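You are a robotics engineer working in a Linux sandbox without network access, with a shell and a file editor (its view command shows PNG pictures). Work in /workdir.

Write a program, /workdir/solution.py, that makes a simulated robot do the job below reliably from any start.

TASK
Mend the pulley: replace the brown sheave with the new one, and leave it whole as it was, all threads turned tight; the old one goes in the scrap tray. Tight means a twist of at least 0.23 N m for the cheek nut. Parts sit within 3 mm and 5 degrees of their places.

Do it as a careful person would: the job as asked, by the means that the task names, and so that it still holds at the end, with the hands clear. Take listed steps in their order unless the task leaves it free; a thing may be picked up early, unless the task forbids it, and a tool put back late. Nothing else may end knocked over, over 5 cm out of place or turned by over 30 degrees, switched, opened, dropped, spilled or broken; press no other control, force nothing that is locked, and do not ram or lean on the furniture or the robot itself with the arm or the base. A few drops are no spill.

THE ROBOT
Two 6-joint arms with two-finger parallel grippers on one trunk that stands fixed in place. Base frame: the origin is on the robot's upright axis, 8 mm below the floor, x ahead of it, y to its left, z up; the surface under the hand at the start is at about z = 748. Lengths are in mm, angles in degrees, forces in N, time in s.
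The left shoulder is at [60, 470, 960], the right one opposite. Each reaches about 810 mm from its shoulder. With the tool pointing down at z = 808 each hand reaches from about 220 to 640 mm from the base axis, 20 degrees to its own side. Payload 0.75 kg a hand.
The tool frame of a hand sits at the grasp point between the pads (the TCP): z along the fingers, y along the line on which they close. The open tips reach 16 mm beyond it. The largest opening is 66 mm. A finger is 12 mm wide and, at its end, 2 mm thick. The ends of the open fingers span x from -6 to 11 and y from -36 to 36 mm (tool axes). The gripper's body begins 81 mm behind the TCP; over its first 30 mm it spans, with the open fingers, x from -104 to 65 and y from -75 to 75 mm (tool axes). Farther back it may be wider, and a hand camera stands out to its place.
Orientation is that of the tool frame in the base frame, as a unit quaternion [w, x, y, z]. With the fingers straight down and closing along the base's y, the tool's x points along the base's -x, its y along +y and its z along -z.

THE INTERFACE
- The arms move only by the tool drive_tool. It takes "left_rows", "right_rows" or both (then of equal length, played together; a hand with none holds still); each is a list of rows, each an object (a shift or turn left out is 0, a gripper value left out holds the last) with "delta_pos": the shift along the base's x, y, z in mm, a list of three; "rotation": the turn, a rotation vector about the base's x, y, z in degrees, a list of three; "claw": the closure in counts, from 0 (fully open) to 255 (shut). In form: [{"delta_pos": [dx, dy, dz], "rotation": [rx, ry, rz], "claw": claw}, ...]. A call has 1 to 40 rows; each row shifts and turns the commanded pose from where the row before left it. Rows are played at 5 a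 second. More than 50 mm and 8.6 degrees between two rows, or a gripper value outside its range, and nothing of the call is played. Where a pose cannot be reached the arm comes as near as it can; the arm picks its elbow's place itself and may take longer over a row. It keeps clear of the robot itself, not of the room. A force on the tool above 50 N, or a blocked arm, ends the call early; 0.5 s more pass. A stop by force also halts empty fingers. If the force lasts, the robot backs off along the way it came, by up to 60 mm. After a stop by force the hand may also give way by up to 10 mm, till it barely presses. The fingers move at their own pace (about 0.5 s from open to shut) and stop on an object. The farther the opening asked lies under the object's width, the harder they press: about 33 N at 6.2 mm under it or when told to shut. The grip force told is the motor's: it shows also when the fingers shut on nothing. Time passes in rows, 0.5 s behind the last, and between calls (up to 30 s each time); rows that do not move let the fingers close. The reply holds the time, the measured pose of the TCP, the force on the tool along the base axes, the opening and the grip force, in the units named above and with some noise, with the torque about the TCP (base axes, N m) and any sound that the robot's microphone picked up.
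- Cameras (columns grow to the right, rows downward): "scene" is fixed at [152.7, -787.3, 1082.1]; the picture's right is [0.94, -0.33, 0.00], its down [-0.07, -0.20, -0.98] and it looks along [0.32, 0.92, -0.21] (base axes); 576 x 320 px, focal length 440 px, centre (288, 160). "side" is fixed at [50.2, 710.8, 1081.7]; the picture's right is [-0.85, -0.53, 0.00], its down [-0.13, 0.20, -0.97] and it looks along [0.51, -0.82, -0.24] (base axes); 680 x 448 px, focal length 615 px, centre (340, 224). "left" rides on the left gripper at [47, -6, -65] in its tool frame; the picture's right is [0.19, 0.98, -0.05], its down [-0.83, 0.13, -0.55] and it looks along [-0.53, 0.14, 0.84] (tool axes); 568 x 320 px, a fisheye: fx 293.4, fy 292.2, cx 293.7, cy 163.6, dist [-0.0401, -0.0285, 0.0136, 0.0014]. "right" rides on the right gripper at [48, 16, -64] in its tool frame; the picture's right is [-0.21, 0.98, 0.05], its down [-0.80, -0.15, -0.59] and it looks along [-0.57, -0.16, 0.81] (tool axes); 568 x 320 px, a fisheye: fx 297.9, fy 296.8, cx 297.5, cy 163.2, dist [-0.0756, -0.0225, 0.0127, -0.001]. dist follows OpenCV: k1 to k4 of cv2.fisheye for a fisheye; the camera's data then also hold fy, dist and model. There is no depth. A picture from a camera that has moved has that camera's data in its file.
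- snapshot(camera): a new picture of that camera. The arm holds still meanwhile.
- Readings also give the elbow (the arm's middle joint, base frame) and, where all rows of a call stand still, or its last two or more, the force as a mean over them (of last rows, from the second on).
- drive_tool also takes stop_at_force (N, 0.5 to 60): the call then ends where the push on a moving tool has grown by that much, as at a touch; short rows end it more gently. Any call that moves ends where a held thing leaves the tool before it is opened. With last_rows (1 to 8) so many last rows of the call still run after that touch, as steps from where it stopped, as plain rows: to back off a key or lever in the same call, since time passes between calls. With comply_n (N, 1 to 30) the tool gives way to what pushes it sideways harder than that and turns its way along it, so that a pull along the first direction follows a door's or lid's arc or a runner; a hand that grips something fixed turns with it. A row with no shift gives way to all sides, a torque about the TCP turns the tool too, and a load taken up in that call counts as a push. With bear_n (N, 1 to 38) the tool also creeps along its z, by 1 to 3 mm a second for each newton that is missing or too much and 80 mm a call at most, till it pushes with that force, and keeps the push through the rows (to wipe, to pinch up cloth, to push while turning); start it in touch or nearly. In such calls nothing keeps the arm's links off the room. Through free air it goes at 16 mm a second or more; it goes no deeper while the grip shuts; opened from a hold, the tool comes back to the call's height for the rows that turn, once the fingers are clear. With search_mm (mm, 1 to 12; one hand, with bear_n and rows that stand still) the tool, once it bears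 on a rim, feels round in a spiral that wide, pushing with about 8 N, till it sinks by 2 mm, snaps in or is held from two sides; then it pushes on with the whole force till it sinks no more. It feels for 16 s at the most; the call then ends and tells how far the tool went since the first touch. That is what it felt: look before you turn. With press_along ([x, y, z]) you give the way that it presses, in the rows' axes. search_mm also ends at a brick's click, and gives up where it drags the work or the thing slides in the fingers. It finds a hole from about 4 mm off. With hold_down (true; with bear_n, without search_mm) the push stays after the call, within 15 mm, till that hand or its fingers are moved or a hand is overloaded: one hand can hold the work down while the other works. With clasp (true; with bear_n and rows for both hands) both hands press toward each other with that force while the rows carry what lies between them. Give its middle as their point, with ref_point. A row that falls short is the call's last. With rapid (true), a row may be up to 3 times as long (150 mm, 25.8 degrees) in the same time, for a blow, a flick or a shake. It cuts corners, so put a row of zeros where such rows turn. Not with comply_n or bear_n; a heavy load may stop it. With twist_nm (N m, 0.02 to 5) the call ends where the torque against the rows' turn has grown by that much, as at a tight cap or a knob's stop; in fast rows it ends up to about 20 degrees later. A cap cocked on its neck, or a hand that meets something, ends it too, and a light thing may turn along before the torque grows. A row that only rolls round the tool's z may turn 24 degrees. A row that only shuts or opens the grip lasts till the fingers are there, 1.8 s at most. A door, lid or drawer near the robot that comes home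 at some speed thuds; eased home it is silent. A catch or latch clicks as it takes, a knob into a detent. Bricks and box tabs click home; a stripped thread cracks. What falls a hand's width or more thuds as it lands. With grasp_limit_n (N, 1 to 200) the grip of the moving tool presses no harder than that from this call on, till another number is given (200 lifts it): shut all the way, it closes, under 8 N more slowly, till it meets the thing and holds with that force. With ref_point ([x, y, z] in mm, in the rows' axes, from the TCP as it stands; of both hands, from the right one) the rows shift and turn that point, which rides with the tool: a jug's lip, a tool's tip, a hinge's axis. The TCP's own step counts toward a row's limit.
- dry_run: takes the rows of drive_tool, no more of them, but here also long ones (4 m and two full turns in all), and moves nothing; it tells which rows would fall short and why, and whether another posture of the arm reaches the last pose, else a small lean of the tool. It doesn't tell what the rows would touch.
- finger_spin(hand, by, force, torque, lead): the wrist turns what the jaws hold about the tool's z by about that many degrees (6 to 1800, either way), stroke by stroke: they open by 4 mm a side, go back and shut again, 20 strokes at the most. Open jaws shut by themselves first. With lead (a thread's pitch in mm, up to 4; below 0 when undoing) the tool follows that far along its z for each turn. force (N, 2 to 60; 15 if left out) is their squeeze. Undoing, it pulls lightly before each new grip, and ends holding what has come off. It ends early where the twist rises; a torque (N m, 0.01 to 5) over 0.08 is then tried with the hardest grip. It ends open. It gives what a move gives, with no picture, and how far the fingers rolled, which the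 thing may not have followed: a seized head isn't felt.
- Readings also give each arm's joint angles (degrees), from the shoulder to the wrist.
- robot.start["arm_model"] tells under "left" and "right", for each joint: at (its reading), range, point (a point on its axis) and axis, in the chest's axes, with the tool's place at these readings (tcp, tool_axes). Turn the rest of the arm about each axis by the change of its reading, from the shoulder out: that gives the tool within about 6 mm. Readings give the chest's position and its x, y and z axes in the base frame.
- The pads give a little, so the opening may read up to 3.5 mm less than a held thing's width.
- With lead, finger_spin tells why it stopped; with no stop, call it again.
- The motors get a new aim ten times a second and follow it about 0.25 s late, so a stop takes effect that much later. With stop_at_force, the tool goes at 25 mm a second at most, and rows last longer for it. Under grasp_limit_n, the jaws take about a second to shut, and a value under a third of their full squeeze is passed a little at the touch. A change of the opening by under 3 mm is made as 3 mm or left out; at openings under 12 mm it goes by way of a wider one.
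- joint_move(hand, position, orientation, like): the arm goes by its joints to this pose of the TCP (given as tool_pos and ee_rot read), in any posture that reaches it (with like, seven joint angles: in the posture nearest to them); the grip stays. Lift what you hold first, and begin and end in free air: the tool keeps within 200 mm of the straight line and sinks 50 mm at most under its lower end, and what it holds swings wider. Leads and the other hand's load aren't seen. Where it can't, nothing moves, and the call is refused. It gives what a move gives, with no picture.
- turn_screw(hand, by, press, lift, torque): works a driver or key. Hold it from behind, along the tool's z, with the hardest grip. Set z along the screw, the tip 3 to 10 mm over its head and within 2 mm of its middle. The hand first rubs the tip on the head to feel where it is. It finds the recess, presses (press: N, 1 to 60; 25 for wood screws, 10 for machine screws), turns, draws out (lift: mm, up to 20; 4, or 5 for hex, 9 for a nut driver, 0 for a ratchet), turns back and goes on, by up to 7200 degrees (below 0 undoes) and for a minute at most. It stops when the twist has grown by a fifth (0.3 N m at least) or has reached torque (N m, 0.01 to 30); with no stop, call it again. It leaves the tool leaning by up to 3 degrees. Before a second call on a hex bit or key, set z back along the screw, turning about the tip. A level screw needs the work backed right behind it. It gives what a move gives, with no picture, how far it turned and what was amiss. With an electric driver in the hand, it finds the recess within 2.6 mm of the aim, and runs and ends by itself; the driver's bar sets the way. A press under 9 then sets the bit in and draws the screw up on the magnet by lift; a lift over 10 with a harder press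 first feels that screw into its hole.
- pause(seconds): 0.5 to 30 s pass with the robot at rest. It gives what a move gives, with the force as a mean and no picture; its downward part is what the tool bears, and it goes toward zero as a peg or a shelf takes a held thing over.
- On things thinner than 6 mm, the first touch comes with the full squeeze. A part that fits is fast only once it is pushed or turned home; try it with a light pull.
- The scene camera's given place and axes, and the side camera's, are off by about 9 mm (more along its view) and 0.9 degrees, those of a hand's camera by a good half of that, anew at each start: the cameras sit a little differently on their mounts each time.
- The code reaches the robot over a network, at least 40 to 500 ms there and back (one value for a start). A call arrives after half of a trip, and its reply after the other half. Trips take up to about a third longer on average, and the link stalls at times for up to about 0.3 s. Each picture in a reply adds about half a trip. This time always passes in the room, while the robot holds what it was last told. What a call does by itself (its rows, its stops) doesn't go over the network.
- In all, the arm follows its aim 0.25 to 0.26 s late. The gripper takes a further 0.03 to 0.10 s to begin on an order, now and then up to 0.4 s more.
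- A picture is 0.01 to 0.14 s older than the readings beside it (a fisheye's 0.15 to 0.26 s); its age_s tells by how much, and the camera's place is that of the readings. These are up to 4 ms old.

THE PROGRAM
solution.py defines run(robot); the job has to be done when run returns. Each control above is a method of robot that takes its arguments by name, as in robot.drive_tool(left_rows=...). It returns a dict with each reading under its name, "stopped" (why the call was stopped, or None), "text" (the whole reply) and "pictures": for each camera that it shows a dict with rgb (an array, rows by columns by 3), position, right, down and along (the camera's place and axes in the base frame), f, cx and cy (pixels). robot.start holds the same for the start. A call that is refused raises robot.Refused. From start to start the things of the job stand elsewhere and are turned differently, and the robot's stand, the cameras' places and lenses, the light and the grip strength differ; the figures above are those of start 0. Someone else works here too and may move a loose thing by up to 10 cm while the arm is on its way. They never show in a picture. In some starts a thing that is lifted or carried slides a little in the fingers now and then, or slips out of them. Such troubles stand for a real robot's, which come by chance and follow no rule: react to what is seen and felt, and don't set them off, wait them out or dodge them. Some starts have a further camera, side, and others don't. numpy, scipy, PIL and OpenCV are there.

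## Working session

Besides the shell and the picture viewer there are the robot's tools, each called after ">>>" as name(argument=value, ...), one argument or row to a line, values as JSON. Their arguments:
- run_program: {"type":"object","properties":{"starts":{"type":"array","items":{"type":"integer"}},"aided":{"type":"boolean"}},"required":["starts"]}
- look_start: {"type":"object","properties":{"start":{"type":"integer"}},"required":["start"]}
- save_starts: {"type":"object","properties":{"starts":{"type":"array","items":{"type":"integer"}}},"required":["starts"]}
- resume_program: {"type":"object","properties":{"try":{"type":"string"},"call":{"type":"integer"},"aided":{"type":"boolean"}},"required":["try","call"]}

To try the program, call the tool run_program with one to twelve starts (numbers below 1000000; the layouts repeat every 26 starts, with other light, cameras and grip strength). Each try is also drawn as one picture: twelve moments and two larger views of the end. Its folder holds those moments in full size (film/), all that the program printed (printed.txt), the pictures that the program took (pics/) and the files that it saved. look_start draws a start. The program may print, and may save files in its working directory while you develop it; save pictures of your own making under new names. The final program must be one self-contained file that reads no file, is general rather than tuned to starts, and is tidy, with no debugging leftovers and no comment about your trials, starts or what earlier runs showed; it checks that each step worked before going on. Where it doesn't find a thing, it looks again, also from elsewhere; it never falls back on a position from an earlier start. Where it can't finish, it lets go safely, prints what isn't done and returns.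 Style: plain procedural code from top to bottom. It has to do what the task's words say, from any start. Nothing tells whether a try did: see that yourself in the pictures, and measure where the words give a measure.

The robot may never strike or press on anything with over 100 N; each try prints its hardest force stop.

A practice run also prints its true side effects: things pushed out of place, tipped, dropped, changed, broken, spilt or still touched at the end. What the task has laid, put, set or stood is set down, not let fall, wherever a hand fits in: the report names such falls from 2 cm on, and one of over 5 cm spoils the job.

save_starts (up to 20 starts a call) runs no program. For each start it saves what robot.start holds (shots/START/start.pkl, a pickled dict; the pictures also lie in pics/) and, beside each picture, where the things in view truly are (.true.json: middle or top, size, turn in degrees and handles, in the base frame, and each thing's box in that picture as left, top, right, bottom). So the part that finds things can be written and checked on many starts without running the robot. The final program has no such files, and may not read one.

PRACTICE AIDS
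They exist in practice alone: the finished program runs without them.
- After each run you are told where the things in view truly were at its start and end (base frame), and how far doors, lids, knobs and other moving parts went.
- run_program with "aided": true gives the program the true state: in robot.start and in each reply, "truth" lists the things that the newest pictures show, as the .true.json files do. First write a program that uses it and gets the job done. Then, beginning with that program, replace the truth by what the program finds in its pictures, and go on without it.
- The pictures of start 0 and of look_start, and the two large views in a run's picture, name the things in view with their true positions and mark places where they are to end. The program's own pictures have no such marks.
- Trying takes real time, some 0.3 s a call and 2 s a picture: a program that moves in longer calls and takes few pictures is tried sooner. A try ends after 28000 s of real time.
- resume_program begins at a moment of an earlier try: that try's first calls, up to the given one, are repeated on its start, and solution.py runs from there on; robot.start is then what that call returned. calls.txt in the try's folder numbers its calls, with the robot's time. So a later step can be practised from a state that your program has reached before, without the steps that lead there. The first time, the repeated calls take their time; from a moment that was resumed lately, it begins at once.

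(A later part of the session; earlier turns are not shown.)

```bash
cd /workdir && cat src/a_arm.py src/f_nuts.py
```

```text
"""Mend the pulley: take it apart, swap the brown sheave for the new one, build it up again."""
import cv2
import numpy as np
from scipy.ndimage import gaussian_filter1d
from scipy.spatial.transform import Rotation

RAD = np.pi / 180
UP = np.array([0.0, 0.0, 1.0])
JOINTS = [0, 1, 3, 4, 5, 6]
PLAY = np.array([0.1, 1.0, 0.42, 0.08, 0.2, 0.06])    # how far a joint trails its aim, degrees
GIVE = np.array([0.3, 0.39, 0.23, 0.4, 0.4, 1.0])     # degrees for each N m
FINE = np.array([0.03, 0.04, 0.05, 0.08, 0.08, 0.3])  # joint errors that are left alone

REACH = 570.0  # from shoulder to wrist; farther out the elbow is too straight to work well
RANGE = 640.0  # from the shoulder's upright to the farthest thing that a leaning hand can take
BENCH = 748.0  # rough height of the bench, until it is measured
SPAN = 80.0    # from the sheaves' post to the eye's post
THREAD = 9.0   # how far a nut rises before it is free
PITCH = 1.5
TIGHT = 0.23   # N m that a nut must have taken
AJAR, LIGHT, SHUT = 24.5, 14.5, 0.0  # jaw openings round a nut: clear of it, a light grip, the hardest grip

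# A finger in the tool frame, y counted from half the opening: slices (z, x range, y range) and sharp edges.
FINGER = [(16, (-1.3, 8.5), (0, 2)), (-12, (-11.5, 14.1), (2, 14.2)), (-35, (-20, 19), (4, 26)), (-62, (-30, 25), (4, 50))]
FINGER_EDGES = [((-1.3, -0.1, 16), (8.5, -0.1, 16), 5, (0, 0, 1)), ((-1.3, -0.1, 16), (-11.5, 2.75, -12), 8, (-1, 0, 0)),
                ((-11.5, 2.75, -12), (-19.9, 5.1, -35), 5, (-1, 0, 0)), ((8.5, 2.0, 16), (14.1, 14.2, -12), 9, (1, 0, 0))]
# Distance, swing about the upright, tilt and jaw opening of the views that calibrate an arm.
CALIBRATION_VIEWS = [(160, 0, (0, 0), 30), (85, 10, (0, 14), 66), (80, 80, (0, 0), 66), (85, 155, (10, 0), 40),
                     (150, 100, (15, -10), 40), (80, 0, (14, -14), 20), (140, -70, (10, 12), 20),
                     (80, -150, (0, 0), 50), (70, -70, (0, 0), 50)]
BRIGHT = (0.0, 1.0, 0.0)
YELLOW = (0.4, 0.6, -1.0)
RED = (1.0, -1.0, 0.0)
BROWN = (1.0, 0.0, -1.0)
STEEL = (-1.0, 0.0, 1.0)

W = {}      # what is known about the robot and the work
ARMS = {}


def turn(vector):
    """Rotation matrix of a rotation vector in degrees."""
    return cv2.Rodrigues(np.asarray(vector, float) * RAD)[0]


def turn_of(matrix):
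    """Rotation vector, in degrees, of a rotation matrix."""
    return Rotation.from_matrix(matrix).as_rotvec(degrees=True)


def length(vector):
    return np.linalg.norm(vector, axis=-1)


def unit(vector):
    vector = np.asarray(vector, float)
    return vector / (length(vector)[..., None] + 1e-12)


def bearing(vector):
    return np.arctan2(vector[1], vector[0]) / RAD


def heading(angle):
    return np.array([np.cos(angle * RAD), np.sin(angle * RAD), 0.0])


def wrap(angle, period=360):
    return (angle + period / 2) % period - period / 2


# ---------------------------------------------------------------- the arms

def forward(hand, q):
    """Tool position, tool axes and Jacobian (per degree) at joint angles q."""
    arm = ARMS[hand]
    rot, shift, axes, points = np.eye(3), np.zeros(3), [], []
    for axis, point, angle in zip(arm["axis"], arm["point"], q - arm["at"]):
        axes.append(rot @ axis)
        points.append(rot @ point + shift)
        rot = rot @ turn(axis * angle)
        shift = points[-1] - rot @ point
    pos = rot @ arm["tcp"] + shift
    axes = np.array(axes)
    return pos, rot @ arm["tool"], np.vstack([np.cross(axes, pos - points).T * RAD, axes.T])


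def inverse(hand, pos, rot, q):
    """Joint angles near q that give this tool pose."""
    q = np.array(q, float)
    for _ in range(60):
        p, r, jac = forward(hand, q)
        miss = np.r_[pos - p, turn_of(rot @ r.T)]
        if abs(miss).max() < 0.005:
            break
        step = np.linalg.solve(jac.T @ jac + 1e-4 * np.eye(6), jac.T @ miss)
        q += step * min(1, 15 / (abs(step).max() + 1e-9))
    return q


def sag(hand, q, press=0.0):
    """How far the aim of each joint must lie from its angle to bear the arm's weight and to press down."""
    return forward(hand, q)[2][2] * ([0, 0.13, 0.06, 0, 0.1, 0] - press * GIVE / RAD / 1000)


def take_readings(reply):
    W["reply"] = reply
    for hand, arm in ARMS.items():
        q = np.array(reply[hand + "_joint angles"], float)[JOINTS]
        pos, rot, jac = forward(hand, q)
        jac = jac[:3]
        q = q + jac.T @ np.linalg.solve(jac @ jac.T + np.eye(3), reply[hand + "_tool_pos"] - pos)
        arm["q"] = q
        arm["force"] = np.array(reply.get(hand + "_mean force", reply[hand + "_wrist_force"]), float)
        arm["torque"] = np.array(reply[hand + "_torque"], float)
        arm["opening"] = float(reply[hand + "_opening"])


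def joint_torques(hand):
    """The motors' torques that lie behind the force reading."""
    arm = ARMS[hand]
    _, rot, jac = forward(hand, arm["q"])
    moment = np.cross(-0.2 * rot[:, 2], arm["force"]) + arm["torque"]
    return jac[:3].T @ arm["force"] / RAD / 1000 + jac[3:].T @ moment


def felt_aim(hand):
    """The joint angles that the motors aim at, worked out from their torques."""
    arm = ARMS[hand]
    return arm["q"] + sag(hand, arm["q"]) - GIVE * joint_torques(hand)


def reset_aim(hand):
    ARMS[hand].update(aim=felt_aim(hand), bias=np.zeros(6), way=np.zeros(6))


def set_up(robot):
    W.clear()
    W["robot"] = robot
    chest = np.array(robot.start["chest position"], float)
    axes = Rotation.from_matrix(np.array(robot.start["chest axes"]).T).as_matrix()
    for hand, model in robot.start["arm_model"].items():
        ARMS[hand] = {
            "at": np.array(model["at"])[JOINTS], "range": np.array(model["range"])[JOINTS],
            "point": np.array(model["point"])[JOINTS] @ axes.T + chest,
            "axis": unit(np.array(model["axis"])[JOINTS]) @ axes.T,
            "tcp": axes @ model["tcp"] + chest,
            "tool": axes @ Rotation.from_matrix(np.array(model["tool_axes"]).T).as_matrix(),
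            "zero": np.zeros(6), "skew": np.zeros(6), "play": PLAY.copy()}
    take_readings(robot.start)
    for hand in ARMS:
        reset_aim(hand)


def joints(hand):
    """True joint angles: the readings plus the calibrated zero errors."""
    return ARMS[hand]["q"] + ARMS[hand]["zero"]


def tool(hand):
    return forward(hand, joints(hand))[:2]


def claw_for(opening):
    return float(np.clip(255 * (1 - opening / 66), 0, 255))


def play(hand, steps, learn=0.0, press=0.0, **options):
    """Drive through steps: true joint angles, jaw openings, or None for a rest.

    Each joint is led by its friction and by what it takes to press down with so many newtons.
    In free air, a share of what the joints miss is learnt for the next move.
    """
    arm = ARMS[hand]
    before = last = q = arm["q"]
    pos, rot, _ = forward(hand, arm["aim"])
    way, rows = np.zeros(6), []
    for step in steps:
        if np.ndim(step) == 0:
            rows.append({"delta_pos": [0, 0, 0]} if step is None else {"claw": claw_for(step)})
            continue
        q = step - arm["zero"]
        moving = abs(q - last) > FINE
        way = np.where(moving, np.sign(q - last), way)
        last = np.where(moving, q, last)
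        arm["aim"] = q + sag(hand, q, press) + arm["bias"] + way * arm["play"]
        p, r, _ = forward(hand, arm["aim"])
        shift, twist = p - pos, turn_of(r @ rot.T)
        parts = int(max(length(shift) / 48, length(twist) / (25.5 if options.get("rapid") else 8.5))) + 1
        rows += [{"delta_pos": (shift / parts).tolist(), "rotation": (twist / parts).tolist()}] * parts
        pos, rot = p, r
    for first in range(0, len(rows), 40):
        reply = W["robot"].drive_tool(**{hand + "_rows": rows[first:first + 40]}, **options)
        take_readings(reply)
        if reply["stopped"] or any("out of reach" in key for key in reply):
            take_readings(W["robot"].pause(seconds=0.5))
            reset_aim(hand)
            return reply["stopped"] or "out of reach"
    miss = learn * np.clip(q - arm["q"], -0.7, 0.7) * ((way != 0) | (abs(arm["q"] - before) > FINE))
    share = np.where(way * arm["way"] < 0, 0.4, 0.1)
    wider = np.clip(arm["play"] + share * way * miss, 0.5 * PLAY, 1.6 * PLAY) - arm["play"]
    arm["play"] += wider
    drift = learn * np.clip(felt_aim(hand) - arm["aim"], -2, 2) / 2
    arm["aim"] = arm["aim"] + drift
    arm["bias"] = np.clip(arm["bias"] + drift + miss - way * wider, -1.2, 1.2)
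    arm["way"] = np.where(way != 0, way, arm["way"])
    return None


def posture(hand, pos, rot):
    """Elbow-up joint angles for a tool pose."""
    arm = ARMS[hand]
    base = arm["point"][0]
    sense = arm["axis"][0][2]
    q = np.array([arm["at"][0], 25, 75, 0, 70, 0.0])
    q[0] += sense * wrap(bearing(pos - base) - bearing(arm["point"][4] - base))
    _, r, jac = forward(hand, q)
    q[5] = turn_of(rot @ r.T) @ jac[3:, 5]
    q = inverse(hand, pos, rot, q)
    q[5] = wrap(q[5])
    return q


def line(hand, start, pos, rot, step=30):
    """Joint angles along a straight line of the TCP from the joint angles start to a pose."""
    end = posture(hand, pos, rot)
    origin = forward(hand, start)[0]
    probe = [forward(hand, start + (end - start) * t)[1] for t in np.linspace(0, 1, 5)]
    swing = 4 * max(length(turn_of(b @ a.T)) for a, b in zip(probe, probe[1:]))
    count = int(max(length(pos - origin) / step, swing / 7.5)) + 1
    path = []
    for t in np.arange(1, count + 1) / count:
        q = start + (end - start) * t
        path.append(inverse(hand, origin + (pos - origin) * t, forward(hand, q)[1], q))
    return path


def move(hand, pos, rot, within=8.0, step=35, opening=None):
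    """Go straight to a true tool pose in free air and correct until the TCP is that near."""
    jaws = [] if opening is None or abs(opening - ARMS[hand]["opening"]) < 3 else [opening]
    for attempt in range(6):
        stopped = play(hand, jaws + line(hand, joints(hand), pos, rot, step) + [None], learn=0.5)
        jaws = []
        p, r = tool(hand)
        near = length((p - pos) * [1, 1, 0.5]) < within * (1 + attempt / 5)
        if stopped or (near and length(turn_of(r @ rot.T)) < 1 + within / 2):
            break
    return stopped


def stretch(hand, pos, rot):
    """How far the wrist lies from the shoulder in a tool pose."""
    return length(pos - 200 * rot[:, 2] - ARMS[hand]["point"][1])


def outward(hand, point):
    return bearing(point - ARMS[hand]["point"][0])


def range_of(hand, points):
    return length((points - ARMS[hand]["point"][0])[..., :2])


def nearest_hand(*points):
    return min(ARMS, key=lambda hand: range_of(hand, np.array(points)).max())


def other_hand(hand):
    return "left" if hand == "right" else "right"


def travel(hand, pos, rot, height, opening=None):
    """Go to a tool pose by a way that keeps the TCP at least that high."""
    here, axes = tool(hand)
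    corners = [(np.r_[pos[:2], max(pos[2], height)], rot)]
    if here[2] < height - 5:
        corners.insert(0, (np.r_[here[:2], height], axes))
    if pos[2] < height - 1:
        corners.append((pos, rot))
    steps, q = [], joints(hand)
    for k, corner in enumerate(corners):
        steps += line(hand, q, *corner, step=35 if length((corner[0] - forward(hand, q)[0])[:2]) > 5 else 20)
        q = steps[-1]
        if opening is not None and k == 0 and abs(opening - ARMS[hand]["opening"]) > 3:
            steps.append(opening)
    return play(hand, steps + [None], learn=0.5)


def grip_axes(yaw, lean=0.0):
    """Tool axes with the fingers leaning toward the bearing yaw and closing across it."""
    return turn([0, 0, yaw]) @ turn([0, 180 - lean, 0])
# ---------------------------------------------------------------- the nuts

def stroke_plan(hand, nut):
    """The longest stroke that the reach allows, with the outward slant and the lean that it takes."""
    need = range_of(hand, seat_of(nut)[0]) - REACH + 5
    slant = np.clip(need / 3.5, 0, 4)
    need -= 3.5 * slant
    sweep = 240 if need <= 0.5 else 120 if need < 31 else 60
    return sweep, slant, 0 if sweep > 180 else np.arcsin(min(need / 213 / np.cos(sweep / 2 * RAD), 0.45)) / RAD


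def nut_grip(hand, nut, height, yaw):
    """The tool pose at this yaw round a nut that stands so high above its seat."""
    pos, rot = seat_of(nut)
    _, slant, lean = stroke_plan(hand, nut)
    axes = turn(-slant * heading(outward(hand, pos) + 90)) @ grip_axes(yaw, lean)
    return grip_place(nut, (pos + (np.clip(height, 0, THREAD) + 0.7) * UP, rot), axes), axes


def arc(hand, nut, heights, yaws, step=None):
    step = step or (24 if stroke_plan(hand, nut)[0] > 180 else 15)
    count = int(abs(yaws[1] - yaws[0]) / step - 0.01) + 2
    return [posture(hand, *nut_grip(hand, nut, *each))
            for each in zip(np.linspace(*heights, count), np.linspace(*yaws, count))][1:]


def see_nut(nut):
    """How high a nut stands above its seat and the yaw of its flats, or None if it isn't on its stud."""
    hand = nearest_hand(seat_of(nut)[0])
    check_pulley(hand)
    pos = seat_of(nut)[0]
    found = []
    for swing in (-50, 50, 0, 100, -100):
        view = peer(hand, pos, 50, swing)
        cheek = fit([view], CHEEK, *W["pulley"], [1, 1, 0.3, 0.01, 0.01, 0.3], BRIGHT, 4)
        seat = cheek["pos"] + cheek["rot"] @ nut["seat"]
        found += [fit([view], HEXAGON, seat + height * UP, turn([0, 0, yaw]), [0.2, 0.2, 3, 0.01, 0.01, 15], reach=5)
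                  for height in (0, 3, 6, 9, 12) for yaw in (0, 20, 40)]
        best = max(found, key=lambda guess: guess["score"])
        note('nut', nut["name"], swing, *[(g["score"], g["pos"][2] - pos[2], bearing(g["rot"][:, 0]) % 60) for g in [max(found[-15:], key=lambda guess: guess["score"])]])  #dev
        if best["score"] > (0.85 if swing == -50 else 0.65):
            tell('cheek nut')  #dev
            nut["pose"] = np.r_[pos[:2], best["pos"][2]], best["rot"]
            return best["pos"][2] - pos[2], bearing(best["rot"][:, 0])
    return None


def straddle(hand, nut, height, yaw):
    pos, axes = nut_grip(hand, nut, height, yaw)
    travel(hand, pos + 22 * UP, axes, W["clear"], AJAR)
    move(hand, pos + 12 * UP, axes, 1.0, 6)
    move(hand, pos, axes, 0.8, 5)


def undo(nut):
    """Turn a nut until it lies loose on the plain tip of its stud, where a light press keeps it."""
    hand = nearest_hand(seat_of(nut)[0])
    for attempt in range(6):
        seen = see_nut(nut)
        if not seen:
            nut["where"] = "lost"
            return
        height, yaw = seen
        if attempt and height > THREAD - 0.7 * min(attempt, 3):
            return
        sweep = stroke_plan(hand, nut)[0]
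        first, last = outward(hand, seat_of(nut)[0]) + np.array([-sweep, sweep]) / 2
        yaw = last - 48 + wrap(yaw - last + 48, 60)
        straddle(hand, nut, height, yaw)
        play(hand, [SHUT, None] + arc(hand, nut, (height, height), (yaw, last), 6) + [None])
        note('broke', joint_torques(hand)[5], ARMS[hand]["opening"], sweep)  #dev
        while height < THREAD + 1.5 * PITCH:
            higher = height + PITCH * sweep / 360
            press = 2.0 if higher > THREAD - PITCH else 0.0
            play(hand, [AJAR] + arc(hand, nut, (height, height), (last, first)) + [None], learn=0.4, rapid=True)
            _back = tool(hand)[0] - nut_grip(hand, nut, height, first)[0]  #dev
            play(hand, [LIGHT] + arc(hand, nut, (height, higher), (first, last)), press=press, rapid=True)
            note('  stroke', higher, ARMS[hand]["opening"], _back.round(1), (tool(hand)[0] - nut_grip(hand, nut, higher, last)[0]).round(1))  #dev
            height = higher
        play(hand, [AJAR])
    raise RuntimeError(f"the {nut['name']} did not come undone")


def run_down(hand, nut, height, yaw):
    """Spin a nut down with a light grip until it is close to the cheek."""
    sweep = stroke_plan(hand, nut)[0]
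    last, first = outward(hand, seat_of(nut)[0]) + np.array([-sweep, sweep]) / 2
    yaw = last + 40 + wrap(yaw - last - 40, 60)
    height = min(height, THREAD)
    straddle(hand, nut, height, yaw)
    while True:
        end = max(last, yaw - 360 * (height - 0.1) / PITCH)
        lower = height - PITCH * (yaw - end) / 360
        press = 2.0 if height > THREAD - PITCH else 0.0
        play(hand, [LIGHT] + arc(hand, nut, (height, lower), (yaw, end)), press=press, rapid=True)
        _fwd = ARMS[hand]["opening"], (tool(hand)[0] - nut_grip(hand, nut, lower, end)[0]).round(1)  #dev
        if end > last:
            break
        height, yaw = lower, first
        play(hand, [AJAR] + arc(hand, nut, (height, height), (last, first)) + [None], learn=0.4, rapid=True)
        note('  stroke', lower, *_fwd, (tool(hand)[0] - nut_grip(hand, nut, height, first)[0]).round(1))  #dev
    play(hand, [AJAR])


def twist_to(hand, nut, yaw):
    """Turn the hand round a nut to this yaw; returns the torque against a clockwise turn."""
    play(hand, [posture(hand, *nut_grip(hand, nut, 0, yaw)), None])
    return -ARMS[hand]["torque"] @ tool(hand)[1][:, 2]


def nip_up(hand, nut, yaw):
    """Turn a nut in small steps with the hardest grip until it is tight or the fingers ride up its corners.

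    Returns the greatest twist that it took, less the wrist's own friction.
    """
    last = outward(hand, seat_of(nut)[0]) - 35
    yaw = last + 40 + wrap(yaw - last - 40, 60)
    straddle(hand, nut, 0, last + 60)
    friction = np.mean([twist_to(hand, nut, last + more) for more in range(56, 35, -4)])
    flats, twists = nut["width"], [0.0]
    for _ in range(10):
        move(hand, *nut_grip(hand, nut, 0, yaw), 0.8, 5)
        play(hand, [SHUT, None])
        if not holds(hand, nut):
            break
        flats = min(flats, ARMS[hand]["opening"])
        for step in np.linspace(yaw, last, round((yaw - last) / 5) + 1)[1:]:
            twists.append(twist_to(hand, nut, step) - friction)
            if min(twists[-2:]) > 1.7 * TIGHT or ARMS[hand]["opening"] > flats + 1.2:
                note('  tight', yaw - step, friction, np.round(twists[-7:], 2), flats, ARMS[hand]["opening"])  #dev
                play(hand, [AJAR])
                return max(twists)
        note('  nip', yaw - last, friction, np.round(twists[-7:], 2), flats, ARMS[hand]["opening"])  #dev
        yaw = last + 60
        play(hand, [AJAR] + arc(hand, nut, (0, 0), (last, yaw)), rapid=True)
    play(hand, [AJAR])
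    return 0.0


def tighten(nut):
    """Put a nut on its stud, screw it down and turn it until the wrist feels well over the twist asked for."""
    for attempt in range(10):
        bring(nut, "pulley")
        hand = nearest_hand(seat_of(nut)[0])
        seen = see_nut(nut)
        if not seen:
            nut["where"] = "lost"
        elif seen[0] > min(1.2 + 0.5 * attempt, 3):
            run_down(hand, nut, *seen)
        else:
            twist = nip_up(hand, nut, seen[1])
            if twist > 1.3 * TIGHT:
                print(f"The {nut['name']} is tight at {twist:.2f} N m.")
                return
    raise RuntimeError(f"the {nut['name']} is not tight")


# ---------------------------------------------------------------- the lifting eye

def eye_pose(angle):
    pos, rot = W["pulley"]
    return pos + SPAN * rot[:, 0], rot @ turn([0, 0, angle])


def eye_angle(hand):
    """How far the lifting eye is turned from the pulley's long axis, or None if it isn't seen."""
    check_pulley(hand)
    pivot, rot = eye_pose(0)
    target = pivot + rot @ [10, 0, -20]
    view = peer(hand, target, 110, wrap(bearing(-rot[:, 0]) - outward(hand, target)))
    see_pulley(view, 5)
    pos, rot = W["pulley"]
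    view = behind(view, pos + CHEEK[:, :3] @ rot.T, drum(pivot + 12 * UP, 14, 65))
    middle, found = EYE["outline"], []
    for pivot, axes in map(eye_pose, range(-90, 91, 5)):
        out = unit(np.cross(middle[:, 3:6], (camera(view)[0] - pivot) @ axes - middle[:, :3]))
        outline = np.vstack([np.c_[middle[:, :3] + side * EYE["bar"] * out, middle[:, 3:6], side * out, middle[:, 9]]
                             for side in (-1, 1)])
        found.append(fit([view], outline, pivot, axes, [0.5, 0.01, 0.5, 0.01, 0.01, 10], STEEL, 4))
    best = max(found, key=lambda guess: guess["score"])
    note('eye', best["match"], best["seen"], turn_of(best["rot"] @ rot.T)[2])  #dev
    tell('pulley frame', 'lifting eye')  #dev
    return turn_of(best["rot"] @ rot.T)[2] if best["score"] > 0.4 else None


def swing_eye(hand, start, end):
    """Lead the lifting eye round between loosely closed fingers."""
    poses = [eye_pose(angle) for angle in np.linspace(start, end, int(abs(end - start) / 4) + 2)]
    grip = poses[0][1].T @ plan_grip(hand, EYE, poses[0], poses[-1])
    way = [(grip_place(EYE, pose, pose[1] @ grip), pose[1] @ grip) for pose in poses]
    travel(hand, way[0][0] + 30 * UP, way[0][1], W["clear"], 66)
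    move(hand, *way[0], 3.0, 10)
    play(hand, [54.0] + [posture(hand, *pose) for pose in way])
    move(hand, *way[-1], 0.6, 4)
    play(hand, [45.5, None])
    note('  pinch', ARMS[hand]["opening"], tool(hand)[0] - way[-1][0])  #dev
    play(hand, [66.0])


def straighten_eye():
    """Bring the lifting eye back in line with the pulley if the work has swung it aside."""
    hand = nearest_hand(eye_pose(0)[0] + eye_pose(0)[1] @ EYE["grip"])
    for _ in range(6):
        angle = eye_angle(hand)
        if angle is not None and abs(angle) < 2:
            return
        if angle is not None:
            swing_eye(hand, angle, 0)
    raise RuntimeError("the lifting eye is not in line with the pulley")
```

```bash
cd /workdir && cat src/d_parts.py
```

```text
# ---------------------------------------------------------------- finding the parts

def add_part(name, kind, x, z):
    """A part is on the "pulley", on the "bench", in the "tray", in the "hand", "astray" or "lost"."""
    W["parts"].append(dict(KINDS[kind], name=name, kind=kind, seat=np.array([x, 0.0, z]), where="pulley"))
    W["parts"][-1]["pose"] = seat_of(W["parts"][-1])
    return W["parts"][-1]


def seat_of(part):
    pos, rot = W["pulley"]
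    return pos + rot @ part["seat"], rot


def pose_of(part):
    return seat_of(part) if part["where"] == "pulley" else part["pose"]


def placed(blocks, pos, rot):
    return [(pos + rot @ top, rot, *sizes) for top, *sizes in blocks]


def blocks_of(part, pose):
    return placed([((x, 0, 0), (0, 0), radius, part["height"]) for x, radius in part["feet"]], *pose)


def obstacles(skip=None):
    blocks = placed(FRAME, *W["pulley"]) + (placed(TRAY_BLOCKS, *W["tray"]) if "tray" in W else [])
    for part in W["parts"]:
        if part is not skip and part["where"] not in ("hand", "lost"):
            blocks += blocks_of(part, pose_of(part))
    return blocks


def gap(block, points):
    """How far points lie to the side of a block."""
    top, rot, half, radius, _ = block
    return length(np.maximum(abs((points - top)[..., :2] @ rot[:2, :2]) - half, 0)) - radius


def unhidden(view, height, skip=None, least=1):
    """A view without the round things, from the radius least on, that stand above a height."""
    return behind(view, *[drum(top, radius, min(depth, top[2] - height)) for top, _, _, radius, depth in obstacles(skip)
                          if radius >= least and top[2] > height + 3])


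def see_pulley(view, radius):
    """Bring the pulley's pose up to date from a view; tells whether it was seen."""
    pos, rot = W["pulley"]
    closed = W["cheek"]["where"] == "pulley"
    outline, depth, tint = (CHEEK, 0, BRIGHT) if closed else (np.vstack([LOWER_CHEEK, POSTS]), 53, None)
    view = unhidden(view, pos[2] - depth, least=14)
    starts = [(pos - depth * UP, rot)]
    starts += candidates([view], CHEEK, starts[0][0], radius, bearing(rot[:, 0]) + np.arange(-32, 33, 4), tint)
    best = max((fit([view], outline, p + depth * UP, r, [8, 8, 0.3, 0.01, 0.01, 4], tint, 6) for p, r in starts),
               key=lambda guess: guess["score"])
    note('pulley', view["hand"], best["match"], best["seen"], best["pos"] - pos, turn_of(best["rot"] @ rot.T)[2])  #dev
    if best["match"] < 0.55 or best["seen"] < 0.25:
        return False
    W["pulley"] = np.r_[best["pos"][:2], pos[2]], turn([0, 0, bearing(best["rot"][:, 0])])
    return True


def check_pulley(hand):
    """Look where the pulley is now; returns the view that shows it."""
    take_turn(hand)
    for distance, swing, radius in ((100, 0, 30), (190, 0, 130), (190, 70, 130), (190, -70, 130)):
        pos, rot = W["pulley"]
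        target = pos + rot @ [32, 0, 0 if W["cheek"]["where"] == "pulley" else -35]
        swing += wrap(bearing(rot[:, 1]) - outward(hand, target), 180)
        view = peer(hand, target, distance, swing)
        if see_pulley(view, radius):
            return view
    raise RuntimeError("the pulley is no longer to be seen in its jig")


def see_tray(view, centre, radius):
    """The fit of the scrap tray to the red patch that it makes in a view, or None."""
    red = cv2.morphologyEx(tint_of(view["image"], RED), cv2.MORPH_CLOSE, np.ones((11, 11)))
    patches = dict(view, image=np.dstack([np.clip(40 + 100 * red, 0, 200)] * 3))
    for level in (BOARD, 0):
        rim = np.r_[centre[:2], W["table"] + 29 + level]
        for guess in search(patches, TRAY, [rim], radius, range(0, 180, 6), [20, 20, 0.3, 0.01, 0.01, 10], BRIGHT, 4):
            inside, outside = (mean_tint(view, guess["pos"] + TRAY[:, :3] @ guess["rot"].T * k, RED) for k in (0.7, 1.4))
            if guess["score"] > 0.52 and inside > outside + 0.2:
                return guess
    return None


def is_other(view, part, guess):
    """Whether a pose that fits a view lies in one line of sight with something else that looks like the part."""
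    eye = camera(view)[0]
    tops = [pose_of(other)[0] for other in W["parts"]
            if other is not part and other["kind"] in part["like"] and other["where"] not in ("hand", "lost")]
    tops.append(W["pulley"][0] - 53 * UP)
    return length(np.cross(unit(guess["pos"] - eye), tops - eye)).min() < 7


def is_likely(view, part, guess):
    return guess["match"] > part["least"] and guess["seen"] > 0.4 and not is_other(view, part, guess)


def sightings(view, part, centre, radius, levels):
    """Likely poses of a loose part that lies about so high above the bench."""
    found = []
    for z in W["table"] + part["height"] + np.array(levels):
        found += search(unhidden(view, z, part), part["outline"], [np.r_[centre[:2], z]], radius, part["yaws"],
                        [10, 10, 4, 3, 3, 10], count=6)
    return [guess for guess in found if is_likely(view, part, guess)]


def see_part(view, part, radius):
    """Bring a loose part's pose up to date from a view; tells whether it was seen.

    The part is taken to lie flat on a surface near it unless a free pose fits clearly better.
    """
    pos, rot = part["pose"]
    view, outline = unhidden(view, pos[2], part), part["outline"]
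    starts = [(pos, rot)] + [(pos, turn(tilt) @ rot) for tilt in ring(12, 4)]
    starts += candidates([view], outline, pos, radius, part["yaws"], count=3)
    best = max((fit([view], outline, *start, [10, 10, 4, 3, 3, 10]) for start in starts), key=lambda guess: guess["score"])
    floors = {W["table"], W["table"] + BOARD} | {block[0][2] for block in obstacles(part) if gap(block, best["pos"]) < 0}
    sight, flats = best["pos"] - camera(view)[0], []
    for drop in np.array(list(floors)) + part["height"] - best["pos"][2]:
        if abs(drop) < part["height"] + 1:
            top, yaw = best["pos"] + drop * sight / sight[2], bearing(best["rot"][:, 0])
            flats += [fit([view], outline, *start, [5, 5, 0.7, 0.01, 0.01, 5], reach=5)
                      for start in [(top, turn([0, 0, yaw]))] + candidates([view], outline, top, 6, [yaw], count=1)]
    _free = best  #dev
    flats = [flat for flat in flats if flat["match"] > max(best["match"] - 0.15, part["least"])]
    best = max(flats, key=lambda flat: flat["match"], default=best)
    note('part', part["name"], view["hand"], radius, best["match"], best["seen"], (best["pos"] - pos).round(1), best["rot"][:2, 2].round(2), _free["match"], best["pos"][2] - _free["pos"][2], best["pos"][2] - part["height"] - W["table"])  #dev
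    if not is_likely(view, part, best):
        return False
    part["pose"] = best["pos"], best["rot"]
    return True


def check_part(hand, part, radius, swings=(-40, 40, 0)):
    """Look for a loose part near its last pose, from several sides if need be."""
    pos, rot = part["pose"]
    return any(see_part(peer(hand, pos + rot @ part["grip"], 90, swing), part, radius) for swing in swings)


def lookouts(near):
    """Places on the bench to look at, with the hand to do it, the nearest first."""
    grid = [np.array([x, y, W["table"]]) for x in (320, 440, 560) for y in range(-450, 451, 150)]
    places = [np.r_[near[:2], W["table"]]] * 2 + sorted(grid, key=lambda place: length(place - near))
    return [(nearest_hand(place), place, (-50, 50)[k % 2]) for k, place in enumerate(places)]


def on_post(part):
    """Look whether a sheave, the divider or the cheek is at its seat."""
    hand = nearest_hand(seat_of(part)[0])
    take_turn(hand)
    slack = [3, 3, 3, 0.3, 0.3, 2] if part["kind"] == "cheek" else [0.7, 0.7, 3, 0.3, 0.3, 0.01]
    for swing in (0, 70, -70):
        pos, rot = seat_of(part)
        view = peer(hand, pos + 25 * rot[:, 0], 100, swing + wrap(bearing(rot[:, 1]) - outward(hand, pos), 180))
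        see_pulley(view, 10)
        pos, rot = seat_of(part)
        view = unhidden(view, pos[2], part)
        guess = max((fit([view], part["outline"], pos + z * UP, rot, slack, reach=5) for z in (0, -8, 8)),
                    key=lambda guess: guess["score"])
        note('seated', part["name"], guess["match"], guess["seen"], (guess["pos"] - pos).round(1))  #dev
        if guess["match"] > 0.5 and abs(guess["pos"][2] - pos[2]) < 3:
            return True
    return False


def brownness(sheave):
    """How brown the topmost sheave on the post is."""
    view = check_pulley(nearest_hand(seat_of(sheave)[0]))
    note('brown', mean_tint(view, seat_of(sheave)[0] + ring(20, 24), BROWN))  #dev
    return mean_tint(view, seat_of(sheave)[0] + ring(20, 24), BROWN)


def lies_in(part):
    """Whether a loose part lies in the tray, clear on the bench, or astray on the jig or on something else."""
    top = part["pose"][0]
    pos, rot = W["tray"]
    if all(abs((top - pos) @ rot)[:2] < (38, 28)) and top[2] < pos[2] + 5:
        return "tray"
    jig = placed(FRAME, *W["pulley"])[0]
    clear = all(gap(jig, foot) > radius for foot, _, _, radius, _ in blocks_of(part, part["pose"]))
    return "bench" if clear and top[2] - part["height"] < W["table"] + BOARD + 5 else "astray"


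def pick_out(part, found):
    """Look closely, from two sides, at the likeliest of these poses; tells whether the part is at one of them."""
    tried = []
    for guess in sorted(found, key=lambda guess: -guess["score"]):
        hand = nearest_hand(guess["pos"])
        if len(tried) > 1 or range_of(hand, guess["pos"]) > RANGE + 60 or any(length(guess["pos"] - t) < 25 for t in tried):
            continue
        note('hunt', part["name"], guess["score"], guess["pos"])  #dev
        tried.append(guess["pos"])
        part["pose"] = guess["pos"], guess["rot"]
        take_turn(hand)
        if check_part(hand, part, 12, (-70, -120)):
            first = part["pose"][0]
            if check_part(hand, part, 6, (70, 20)) and length((part["pose"][0] - first)[:2]) < 4.5:
                part["where"] = lies_in(part)
                return True
    return False


def hunt(part):
    """Look all over the bench for a part, beginning where it was last."""
    for hand, place, swing in lookouts(part["pose"][0]):
        take_turn(hand)
        view = peer(hand, place, 190, swing)
        if pick_out(part, sightings(view, part, place, 170, (0, BOARD, 17, 24, 31, 38))
                    + sightings(view, part, W["pulley"][0], 130, (40, 55, 70, 82))):
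            return
    raise RuntimeError(f"the {part['name']} was not found")


def find_tray():
    """Look where the scrap tray is now, beginning where it was last; returns the view that shows it."""
    for hand, place, swing in lookouts(W.get("tray", W["pulley"])[0]):
        take_turn(hand)
        view = peer(hand, place, 200, swing)
        guess = see_tray(view, place, 200)
        note('tray', guess and (guess["score"], guess["pos"].round(), bearing(guess["rot"][:, 0])))  #dev
        if guess:
            W["tray"] = guess["pos"], guess["rot"]
            return view
    raise RuntimeError("the scrap tray was not found")


def map_bench(views):
    """A map of how much clutter the views show at each place of the bench."""
    pos, rot = W["pulley"]
    pulley = np.vstack([drum(pos + 12 * UP, 33, 69), drum(pos + rot @ [SPAN, 0, 12], 18, 69)])
    edges, wood, weights = 0.003, 0, 0.01
    for view in views:
        view = behind(view, pulley, drum(pos + rot @ [SPAN + 44, 0, -22], 26, 14))
        places, colours, visible = plan_view(view, np.r_[pos[:2], W["table"] + 5], 400, 2)
        weight = cv2.erode(np.float32(visible), np.ones((5, 5))) * (300 / length(camera(view)[0] - places)) ** 4
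        shade = cv2.GaussianBlur(np.log(colours + 16), (0, 0), 1.0)
        edges = edges + weight * np.minimum(length(np.concatenate(np.gradient(shade, axis=(0, 1)), -1)), 0.3)
        wood = wood + weight * tint_of(colours, BROWN)
        weights = weights + weight
    wood = wood / weights
    W["places"] = places
    bare = wood > 0.45 * np.median(wood[weights > 0.1])
    W["clutter"] = np.float32(np.where(bare, np.maximum(edges / weights - 0.03, 0), 0.3))


def free_spot(part, hands):
    """A clear pose on the bench for a part, within reach of these hands and away from the spots that are kept free."""
    pos, seated = seat_of(part)
    places = W["places"]
    blocks = obstacles(part)
    blocks += [block for p in W["parts"] if p is not part and "spot" in p for block in blocks_of(p, p["spot"])]
    blocks += W["handover"] if len(hands) == 1 else []
    room = np.min([gap(block, places) for block in blocks], 0)
    crowding = []
    for _, radius in part["feet"]:
        crowding.append(np.maximum(22 + radius - room, 0) ** 2 / 5)
        for margin, weight in ((0, 300), (8, 100), (24, 20)):
            disc = cv2.getStructuringElement(cv2.MORPH_ELLIPSE, (radius + margin + 1,) * 2)
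            crowding[-1] += weight * cv2.dilate(W["clutter"], disc)
    options = []
    for yaw in range(-45, 46, 15) if part["kind"] == "cheek" else [0]:
        rot = turn([0, 0, yaw]) @ seated
        cost = length(places - pos) / 40 + np.maximum(places[..., 0] - pos[0] - 20, 0) / 8 + abs(yaw) / 15
        cost += np.max([sample(np.float32(each), (places + x * rot[:, 0] - places[0, 0])[..., :2] / 2)
                        for each, (x, _) in zip(crowding, part["feet"])], 0)
        for hand in hands:
            far = range_of(hand, places + rot @ part["grip"])
            cost += np.maximum(far - 500, 0) / 15 + np.maximum(far - RANGE + 25, 0) ** 2 + np.maximum(320 - far, 0) / 3
        options.append((cost.min(), places[np.unravel_index(cost.argmin(), cost.shape)], rot))
    _, spot, rot = min(options, key=lambda option: option[0])
    note('spot', part["name"], spot, _, turn_of(rot @ seated.T)[2])  #dev
    return np.r_[spot[:2], W["table"] + part["height"]], rot


def survey(new):
    """Look over the bench for the new sheave, the scrap tray and free room."""
    pos, rot = W["pulley"]
    middle = np.r_[(pos + 32 * rot[:, 0])[:2], W["table"]]
    views = []
    for hand, side in (("left", 1), ("right", -1)):
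        take_turn(hand)
        views += [peer(hand, middle + [x, side * y, 0], 220, side * swing)
                  for x, y, swing in ((-120, 50, -50), (-70, 240, 10), (60, 280, 10))]
    map_bench(W.pop("views") + views)
    trays = list(filter(None, (see_tray(view, middle, 400) for view in views)))
    if trays:
        best = max(trays, key=lambda guess: guess["score"])
        W["tray"] = best["pos"], best["rot"]
    else:
        find_tray()
    if not pick_out(new, [guess for view in views for guess in sightings(view, new, middle, 400, (0, BOARD))]):
        new["pose"] = middle, rot
        hunt(new)
```

```bash
cd /workdir && cat src/e_hands.py src/g_main.py
```

```text
# ---------------------------------------------------------------- taking and putting

def hand_points(hand, opening):
    """Points on the fingers, the gripper's body and the camera, in the tool frame."""
    slices = np.array([[[x, side * (opening / 2 + y), z] for side in (-1, 1) for x in np.linspace(*xs, 3)
                        for y in np.linspace(*ys, 3)] for z, xs, ys in FINGER])
    body = np.meshgrid(np.linspace(-104, 65, 12), np.linspace(-75, 75, 11), -81)
    housing = np.stack(np.meshgrid(*[(-20, 0, 20)] * 2, (-20, 8)), -1) + mount(hand)[0]
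    return np.vstack([a.reshape(-1, 3) for a in (np.linspace(slices[:-1], slices[1:], 4), np.stack(body, -1), housing)])


def pose_cost(hand, pos, axes, points, blocks):
    """How awkward a tool pose is: by reach, by the wrist's roll, by uneven jaws and by what the hand comes near."""
    roll = abs(wrap(bearing(-axes[:, 0]) - outward(hand, pos)))
    cost = max(stretch(hand, pos, axes) - REACH, 0) + roll / 25 + max(roll - 150, 0) * 5 + 80 * abs(axes[2, 1])
    points = pos + points @ axes.T
    for block in blocks:
        cost += 3 * max(5 - np.maximum(gap(block, points), points[:, 2] - block[0][2]).min(), 0)
    return cost


def grip_place(part, pose, axes):
    """Where the TCP has to be to grip a part in this pose with these tool axes."""
    pos, rot = pose
    lowest = (np.array([[-4.3, 0, 17], [5.5, 0, 17]]) @ axes.T @ rot[:, 2]).min()
    return pos + rot @ part["grip"] - axes @ [3, 0, (lowest + part["depth"]) / (axes[:, 2] @ rot[:, 2])]


def plan_grip(hand, part, source, goal):
    """Tool axes with which to grip a part so that both its present pose and its goal are handy."""
    points, blocks = hand_points(hand, part["open"]), obstacles(part)
    options = []
    for lean in range(0, 40, 3):
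        grips = [grip_axes(yaw, lean) for yaw in range(0, 360, part["period"])]
        here, there = np.array([[pose_cost(hand, grip_place(part, pose, pose[1] @ grip), pose[1] @ grip, points, blocks)
                                 for grip in grips] for pose in (source, goal)])
        costs = here + (there if part["period"] == 180 else there.min()) + lean / 2
        options.append((costs.min(), source[1] @ grips[costs.argmin()]))
    return min(options, key=lambda option: option[0])[1]


def carry_pose(part, pos, rot):
    """The tool pose that gives the held part this pose."""
    axes = rot @ part["hold"][1].T
    return pos - axes @ part["hold"][0], axes


def held_pose(part, pos, axes):
    return pos + axes @ part["hold"][0], axes @ part["hold"][1]


def holds(hand, part):
    return abs(ARMS[hand]["opening"] + 1 - part["width"]) < 3


def see_hold(hand, part):
    """Look how the part lies between the fingers; returns the view of what lies round it."""
    view = look(hand)
    place, axes = tool_in(view)
    pos, rot = held_pose(part, place, axes)
    pivot = pos + rot @ part["grip"]
    starts = [(pos + rot @ [x, 0, z], rot) for x in (0, -3, 3) for z in (0, -4, -8)]
    starts += [(pivot - tilted @ part["grip"] - z * UP, tilted)
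               for tilted in (rot @ turn([0, tilt, 0]) for tilt in (-24, -12, 12, 24)) for z in (0, 6)]
    best = max((fit([view], part["outline"], *start, [4, 0.5, 2, 0.7, 3, 0.7]) for start in starts),
               key=lambda g: g["score"] - length(g["pos"] - pos) / 60 - length(turn_of(g["rot"] @ rot.T)) / 120)
    note('hold', part["name"], best["match"], best["seen"], (best["pos"] - pos) @ rot, turn_of(rot.T @ best["rot"]), ARMS[hand]["opening"])  #dev
    if best["match"] > 0.5:
        pos, rot = best["pos"], best["rot"]
        part["hold"] = (pos - place) @ axes, axes.T @ rot
    return behind(view, np.vstack([drum(top, radius, depth) for top, _, _, radius, depth in blocks_of(part, (pos, rot))]))


def sink(hand, pos, axes, floor):
    """Go down toward pos in short steps until something bears the hand or it is floor above pos."""
    press = 0.0
    above = tool(hand)[0][2] - pos[2]
    while above > floor and press < 3:
        if play(hand, [posture(hand, pos + (above - 3) * UP, axes)], press=press):
            break
        gain, above = above - (tool(hand)[0][2] - pos[2]), tool(hand)[0][2] - pos[2]
        press = np.clip(press + (3 - gain) / 2.5, -1, 3 if gain < 0.7 else 2.5)
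    note('  sink', (tool(hand)[0] - pos).round(1), press)  #dev
    return above


def thread_on(hand, part, pos, axes):
    """Lower a held part over its post, feeling round where it catches.

    A nut that rests on top of its stud is only a little too high, so it is felt round in any doubt.
    """
    above = sink(hand, pos, axes, -5)
    doubt = part["kind"] == "nut" and above > 0
    centre = pos
    for radius in (1.0, 1.8, 2.6, 3.5, 5.0, 2.0, 3.5):
        if above < 2.2 and (radius > 4 or not doubt) or not holds(hand, part):
            break
        play(hand, [posture(hand, centre + above * UP + radius * heading(a), axes) for a in range(0, 406, 45)], press=2)
        note('  wiggle', radius, (tool(hand)[0] - pos).round(1))  #dev
        if tool(hand)[0][2] - pos[2] < above - 1.5:
            centre = np.r_[tool(hand)[0][:2], pos[2]]
            above, doubt = sink(hand, centre, axes, -5), False


def let_go(hand, part, where):
    pos, rot = held_pose(part, *tool(hand))
    part.update(pose=(pos, turn([0, 0, bearing(rot[:, 0])])), where=where)
    play(hand, [joints(hand), part["open"], None])


def take(hand, part, goal):
    """Pick a part up with a grip that also suits its goal; tells whether it is in the hand."""
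    take_turn(hand)
    loose = part["where"] != "pulley"
    if loose and not check_part(hand, part, 25):
        part["where"] = "lost"
        return False
    source = part["pose"] if loose or part["kind"] == "nut" else seat_of(part)
    axes = plan_grip(hand, part, source, goal)
    hover = (part["depth"] - min(part["grip"][2], -6) + 12) * UP
    travel(hand, grip_place(part, source, axes) + hover + 12 * UP, axes, W["clear"], part["open"])
    if loose:
        move(hand, grip_place(part, source, axes) + hover, axes, 3.0, 12)
        if not see_part(look(hand), part, 10):
            return False
        source = part["pose"]
        if part["period"] > 15:
            axes = turn(-wrap(bearing(-axes[:, 0] @ source[1]), part["period"]) * source[1][:, 2]) @ axes
    place = grip_place(part, source, axes)
    move(hand, place + hover, axes, 1.0, 12)
    move(hand, place + 4 * UP, axes, 2.0, 7)
    move(hand, place, axes, 0.7, 4)
    miss = tool(hand)[0] - place
    if length(miss[:2]) < 3 and -1.8 < miss[2] < min(part["depth"], 3.5):
        play(hand, [13.0 if part["kind"] == "nut" else SHUT, None])
    note('take', part["name"], hand, miss.round(1), ARMS[hand]["opening"], 'lean', np.arccos(-axes[2, 2]) / RAD, 'roll', ARMS[hand]["q"][5])  #dev
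    if not holds(hand, part):
        play(hand, [part["open"]])
        return False
    place, axes = tool(hand)
    rot = source[1] @ turn([0, 0, wrap(bearing(-axes[:, 0] @ source[1]), 180)])
    offset = (source[0] + source[1] @ part["grip"] - place) @ axes * [1, 0, 1] - rot @ part["grip"] @ axes
    part.update(hold=(offset, axes.T @ rot), pose=source, where="hand", hand=hand)
    play(hand, line(hand, joints(hand), np.r_[place[:2], W["clear"]], axes, 15 if loose else 6))
    return True


def rests(hand, part, height, where):
    """Whether the held part has come down far enough to be let go."""
    lowest, highest = {"pulley": (-4, 2.4), "bench": (-6, 13), "tray": (-13, 13)}[where]
    felt = held_pose(part, *tool(hand))[0][2] - height
    if where == "pulley" or not lowest < felt < highest:
        see_hold(hand, part)
    pos, rot = held_pose(part, *tool(hand))
    above = felt if abs(pos[2] - height - felt) < 2 else pos[2] - height
    note('put', part["name"], where, above, felt, np.arccos(rot[2, 2]) / RAD, W["reply"]["clock"])  #dev
    return lowest < above < highest and (where != "pulley" or rot[2, 2] > np.cos(9 * RAD))


def put(hand, part, goal, where):
    """Carry the held part to its goal and lower it; it is let go only if it rests at the right height."""
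    pos, rot = goal
    points, blocks = hand_points(hand, part["open"]), obstacles()
    rot = min((turn([0, 0, yaw]) @ rot for yaw in range(0, 1 if part["kind"] == "cheek" else 360, 10)),
              key=lambda rot: pose_cost(hand, *carry_pose(part, pos, rot), points, blocks))
    entry = {"pulley": W["pulley"][0][2] + 12 + part["height"] - pos[2], "bench": 10, "tray": 26}[where]
    place, axes = carry_pose(part, pos, rot)
    if holds(hand, part):
        travel(hand, place + (entry + 16) * UP, axes, W["clear"])
    for _ in range(3 if where == "pulley" else 1):
        if not holds(hand, part):
            break
        view = see_hold(hand, part)
        if where == "pulley" and part["kind"] == "nut" and see_pulley(view, 3):
            pos = goal_of(part, where, [hand])[0]
        place, axes = carry_pose(part, pos, rot)
        move(hand, place + (entry + 4) * UP, axes, 0.6 if where == "pulley" else 2.0, 6)
        if holds(hand, part) and where == "pulley":
            thread_on(hand, part, place, axes)
        elif holds(hand, part):
            sink(hand, place, axes, -14)
        if holds(hand, part) and rests(hand, part, pos[2], where):
            return let_go(hand, part, where)
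        if holds(hand, part):
            move(hand, place + (entry + 16) * UP, axes, 4.0, 6)
    if not holds(hand, part):
        print(f"The {part['name']} slipped from the fingers.")
        return let_go(hand, part, "lost")
    W["clutter"][length((W["places"] - pos)[..., :2]) < 25] = 0.3


def goal_of(part, where, hands):
    if where == "tray":
        return W["tray"][0] + (part["height"] - 26) * UP, W["tray"][1]
    if where == "pulley":
        pos, rot = seat_of(part)
        return pos + (THREAD * UP if part["kind"] == "nut" else 0), rot
    return part.pop("spot", None) or free_spot(part, hands)


def confirm(part):
    """Look whether a part is where it was let go, and search for it if it isn't."""
    if part["where"] == "tray":
        see_part(find_tray(), part, 15)
        part["where"] = lies_in(part)
    elif part["where"] == "bench" and not check_part(part["hand"], part, 15):
        part["where"] = "lost"
    if part["where"] in ("pulley", "lost"):
        taken = any(p["where"] == "pulley" and all(p["seat"] == part["seat"]) for p in W["parts"] if p is not part)
        part["where"] = "pulley"
        if taken or not (see_nut if part["kind"] == "nut" else on_post)(part):
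            print(f"The {part['name']} is not where it should be; searching for it.")
            part["where"] = "lost"
            hunt(part)


def lay_down(part):
    """Free the hand of a part that would not go to its place."""
    for _ in range(4):
        if part["where"] == "hand":
            put(part["hand"], part, free_spot(part, [part["hand"]]), "bench")
    if part["where"] == "hand":
        sink(part["hand"], *carry_pose(part, *free_spot(part, [part["hand"]])), -14)
        let_go(part["hand"], part, "lost")


def bring(part, aim):
    """Bring a part onto the pulley, onto the bench or into the tray, by way of the bench where one arm can't."""
    for _ in range(12):
        if part["where"] == "lost":
            confirm(part)
        if part["where"] == aim:
            return
        here = pose_of(part)[0] + pose_of(part)[1] @ part["grip"]
        where, goal = aim, goal_of(part, aim, [nearest_hand(here)])
        there = goal[0] + goal[1] @ part["grip"]
        hand = nearest_hand(here, there)
        if range_of(hand, np.array([here, there])).max() > RANGE:
            hand, where, goal = nearest_hand(here), "bench", free_spot(part, list(ARMS))
        if "pulley" in (part["where"], where):
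            check_pulley(hand)
        if where == "tray":
            find_tray()
        if where != "bench":
            goal = goal_of(part, where, [hand])
        if take(hand, part, goal):
            put(hand, part, goal, where)
            lay_down(part)
            confirm(part)
        elif part["where"] == "pulley":
            confirm(part)
    raise RuntimeError(f"the {part['name']} could not be brought to the {aim}")
# ---------------------------------------------------------------- the job

def mend(to_do):
    """Do the job, striking each finished step off the list."""
    if not calibrate():
        raise RuntimeError("the pulley was not found")
    W["parts"] = []
    nuts = [add_part("nut by the eye", "nut", SPAN, 8), add_part("nut over the sheaves", "nut", 0, 8)]
    cheek = W["cheek"] = add_part("upper cheek", "cheek", 0, 0)
    upper = add_part("upper sheave", "sheave", 0, -5)
    divider = add_part("divider", "divider", 0, -25)
    lower = add_part("lower sheave", "sheave", 0, -33)
    new = add_part("new sheave", "sheave", 0, -33)
    new["where"] = "lost"
    survey(new)
    W["handover"] = blocks_of(lower, free_spot(lower, list(ARMS)))
    for part in (cheek, upper, divider, *nuts):
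        part["spot"] = free_spot(part, [nearest_hand(seat_of(part)[0] + W["pulley"][1] @ part["grip"])])
    for nut in nuts:
        mark('undo')  #dev
        undo(nut)
        bring(nut, "bench")
    mark('off cheek')  #dev
    bring(cheek, "bench")
    upper_tint = brownness(upper)
    mark('off upper')  #dev
    bring(upper, "bench")
    mark('off divider')  #dev
    bring(divider, "bench")
    worn = lower if brownness(lower) > upper_tint else upper
    new["seat"] = worn["seat"]
    to_do.pop(0)
    mark('scrap')  #dev
    bring(worn, "tray")
    to_do.pop(0)
    for part in (lower, divider, upper, cheek):
        mark('on ' + part["name"])  #dev
        bring(new if part is worn else part, "pulley")
    to_do.pop(0)
    for nut in nuts[::-1]:
        mark('on nut')  #dev
        tighten(nut)
    to_do.pop(0)
    mark('eye')  #dev
    straighten_eye()
    mark('end')  #dev
    for nut in nuts: see_nut(nut)  #dev


def run(robot):
    set_up(robot)
    to_do = ["take the pulley apart", "put the brown sheave in the scrap tray", "build the pulley up with the new sheave",
             "tighten the nuts", "line up the lifting eye"]
    try:
        mend(to_do)
        print("The pulley is mended.")
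    except (RuntimeError, ValueError, robot.Refused) as trouble:
        print(f"Not finished: {trouble}. Still to do: {'; '.join(to_do)}.")
        for part in W.get("parts", []):
            lay_down(part)
        for hand, arm in ARMS.items():
            play(hand, [arm["opening"] + 8])
    for hand in ARMS:
        withdraw(hand)
```

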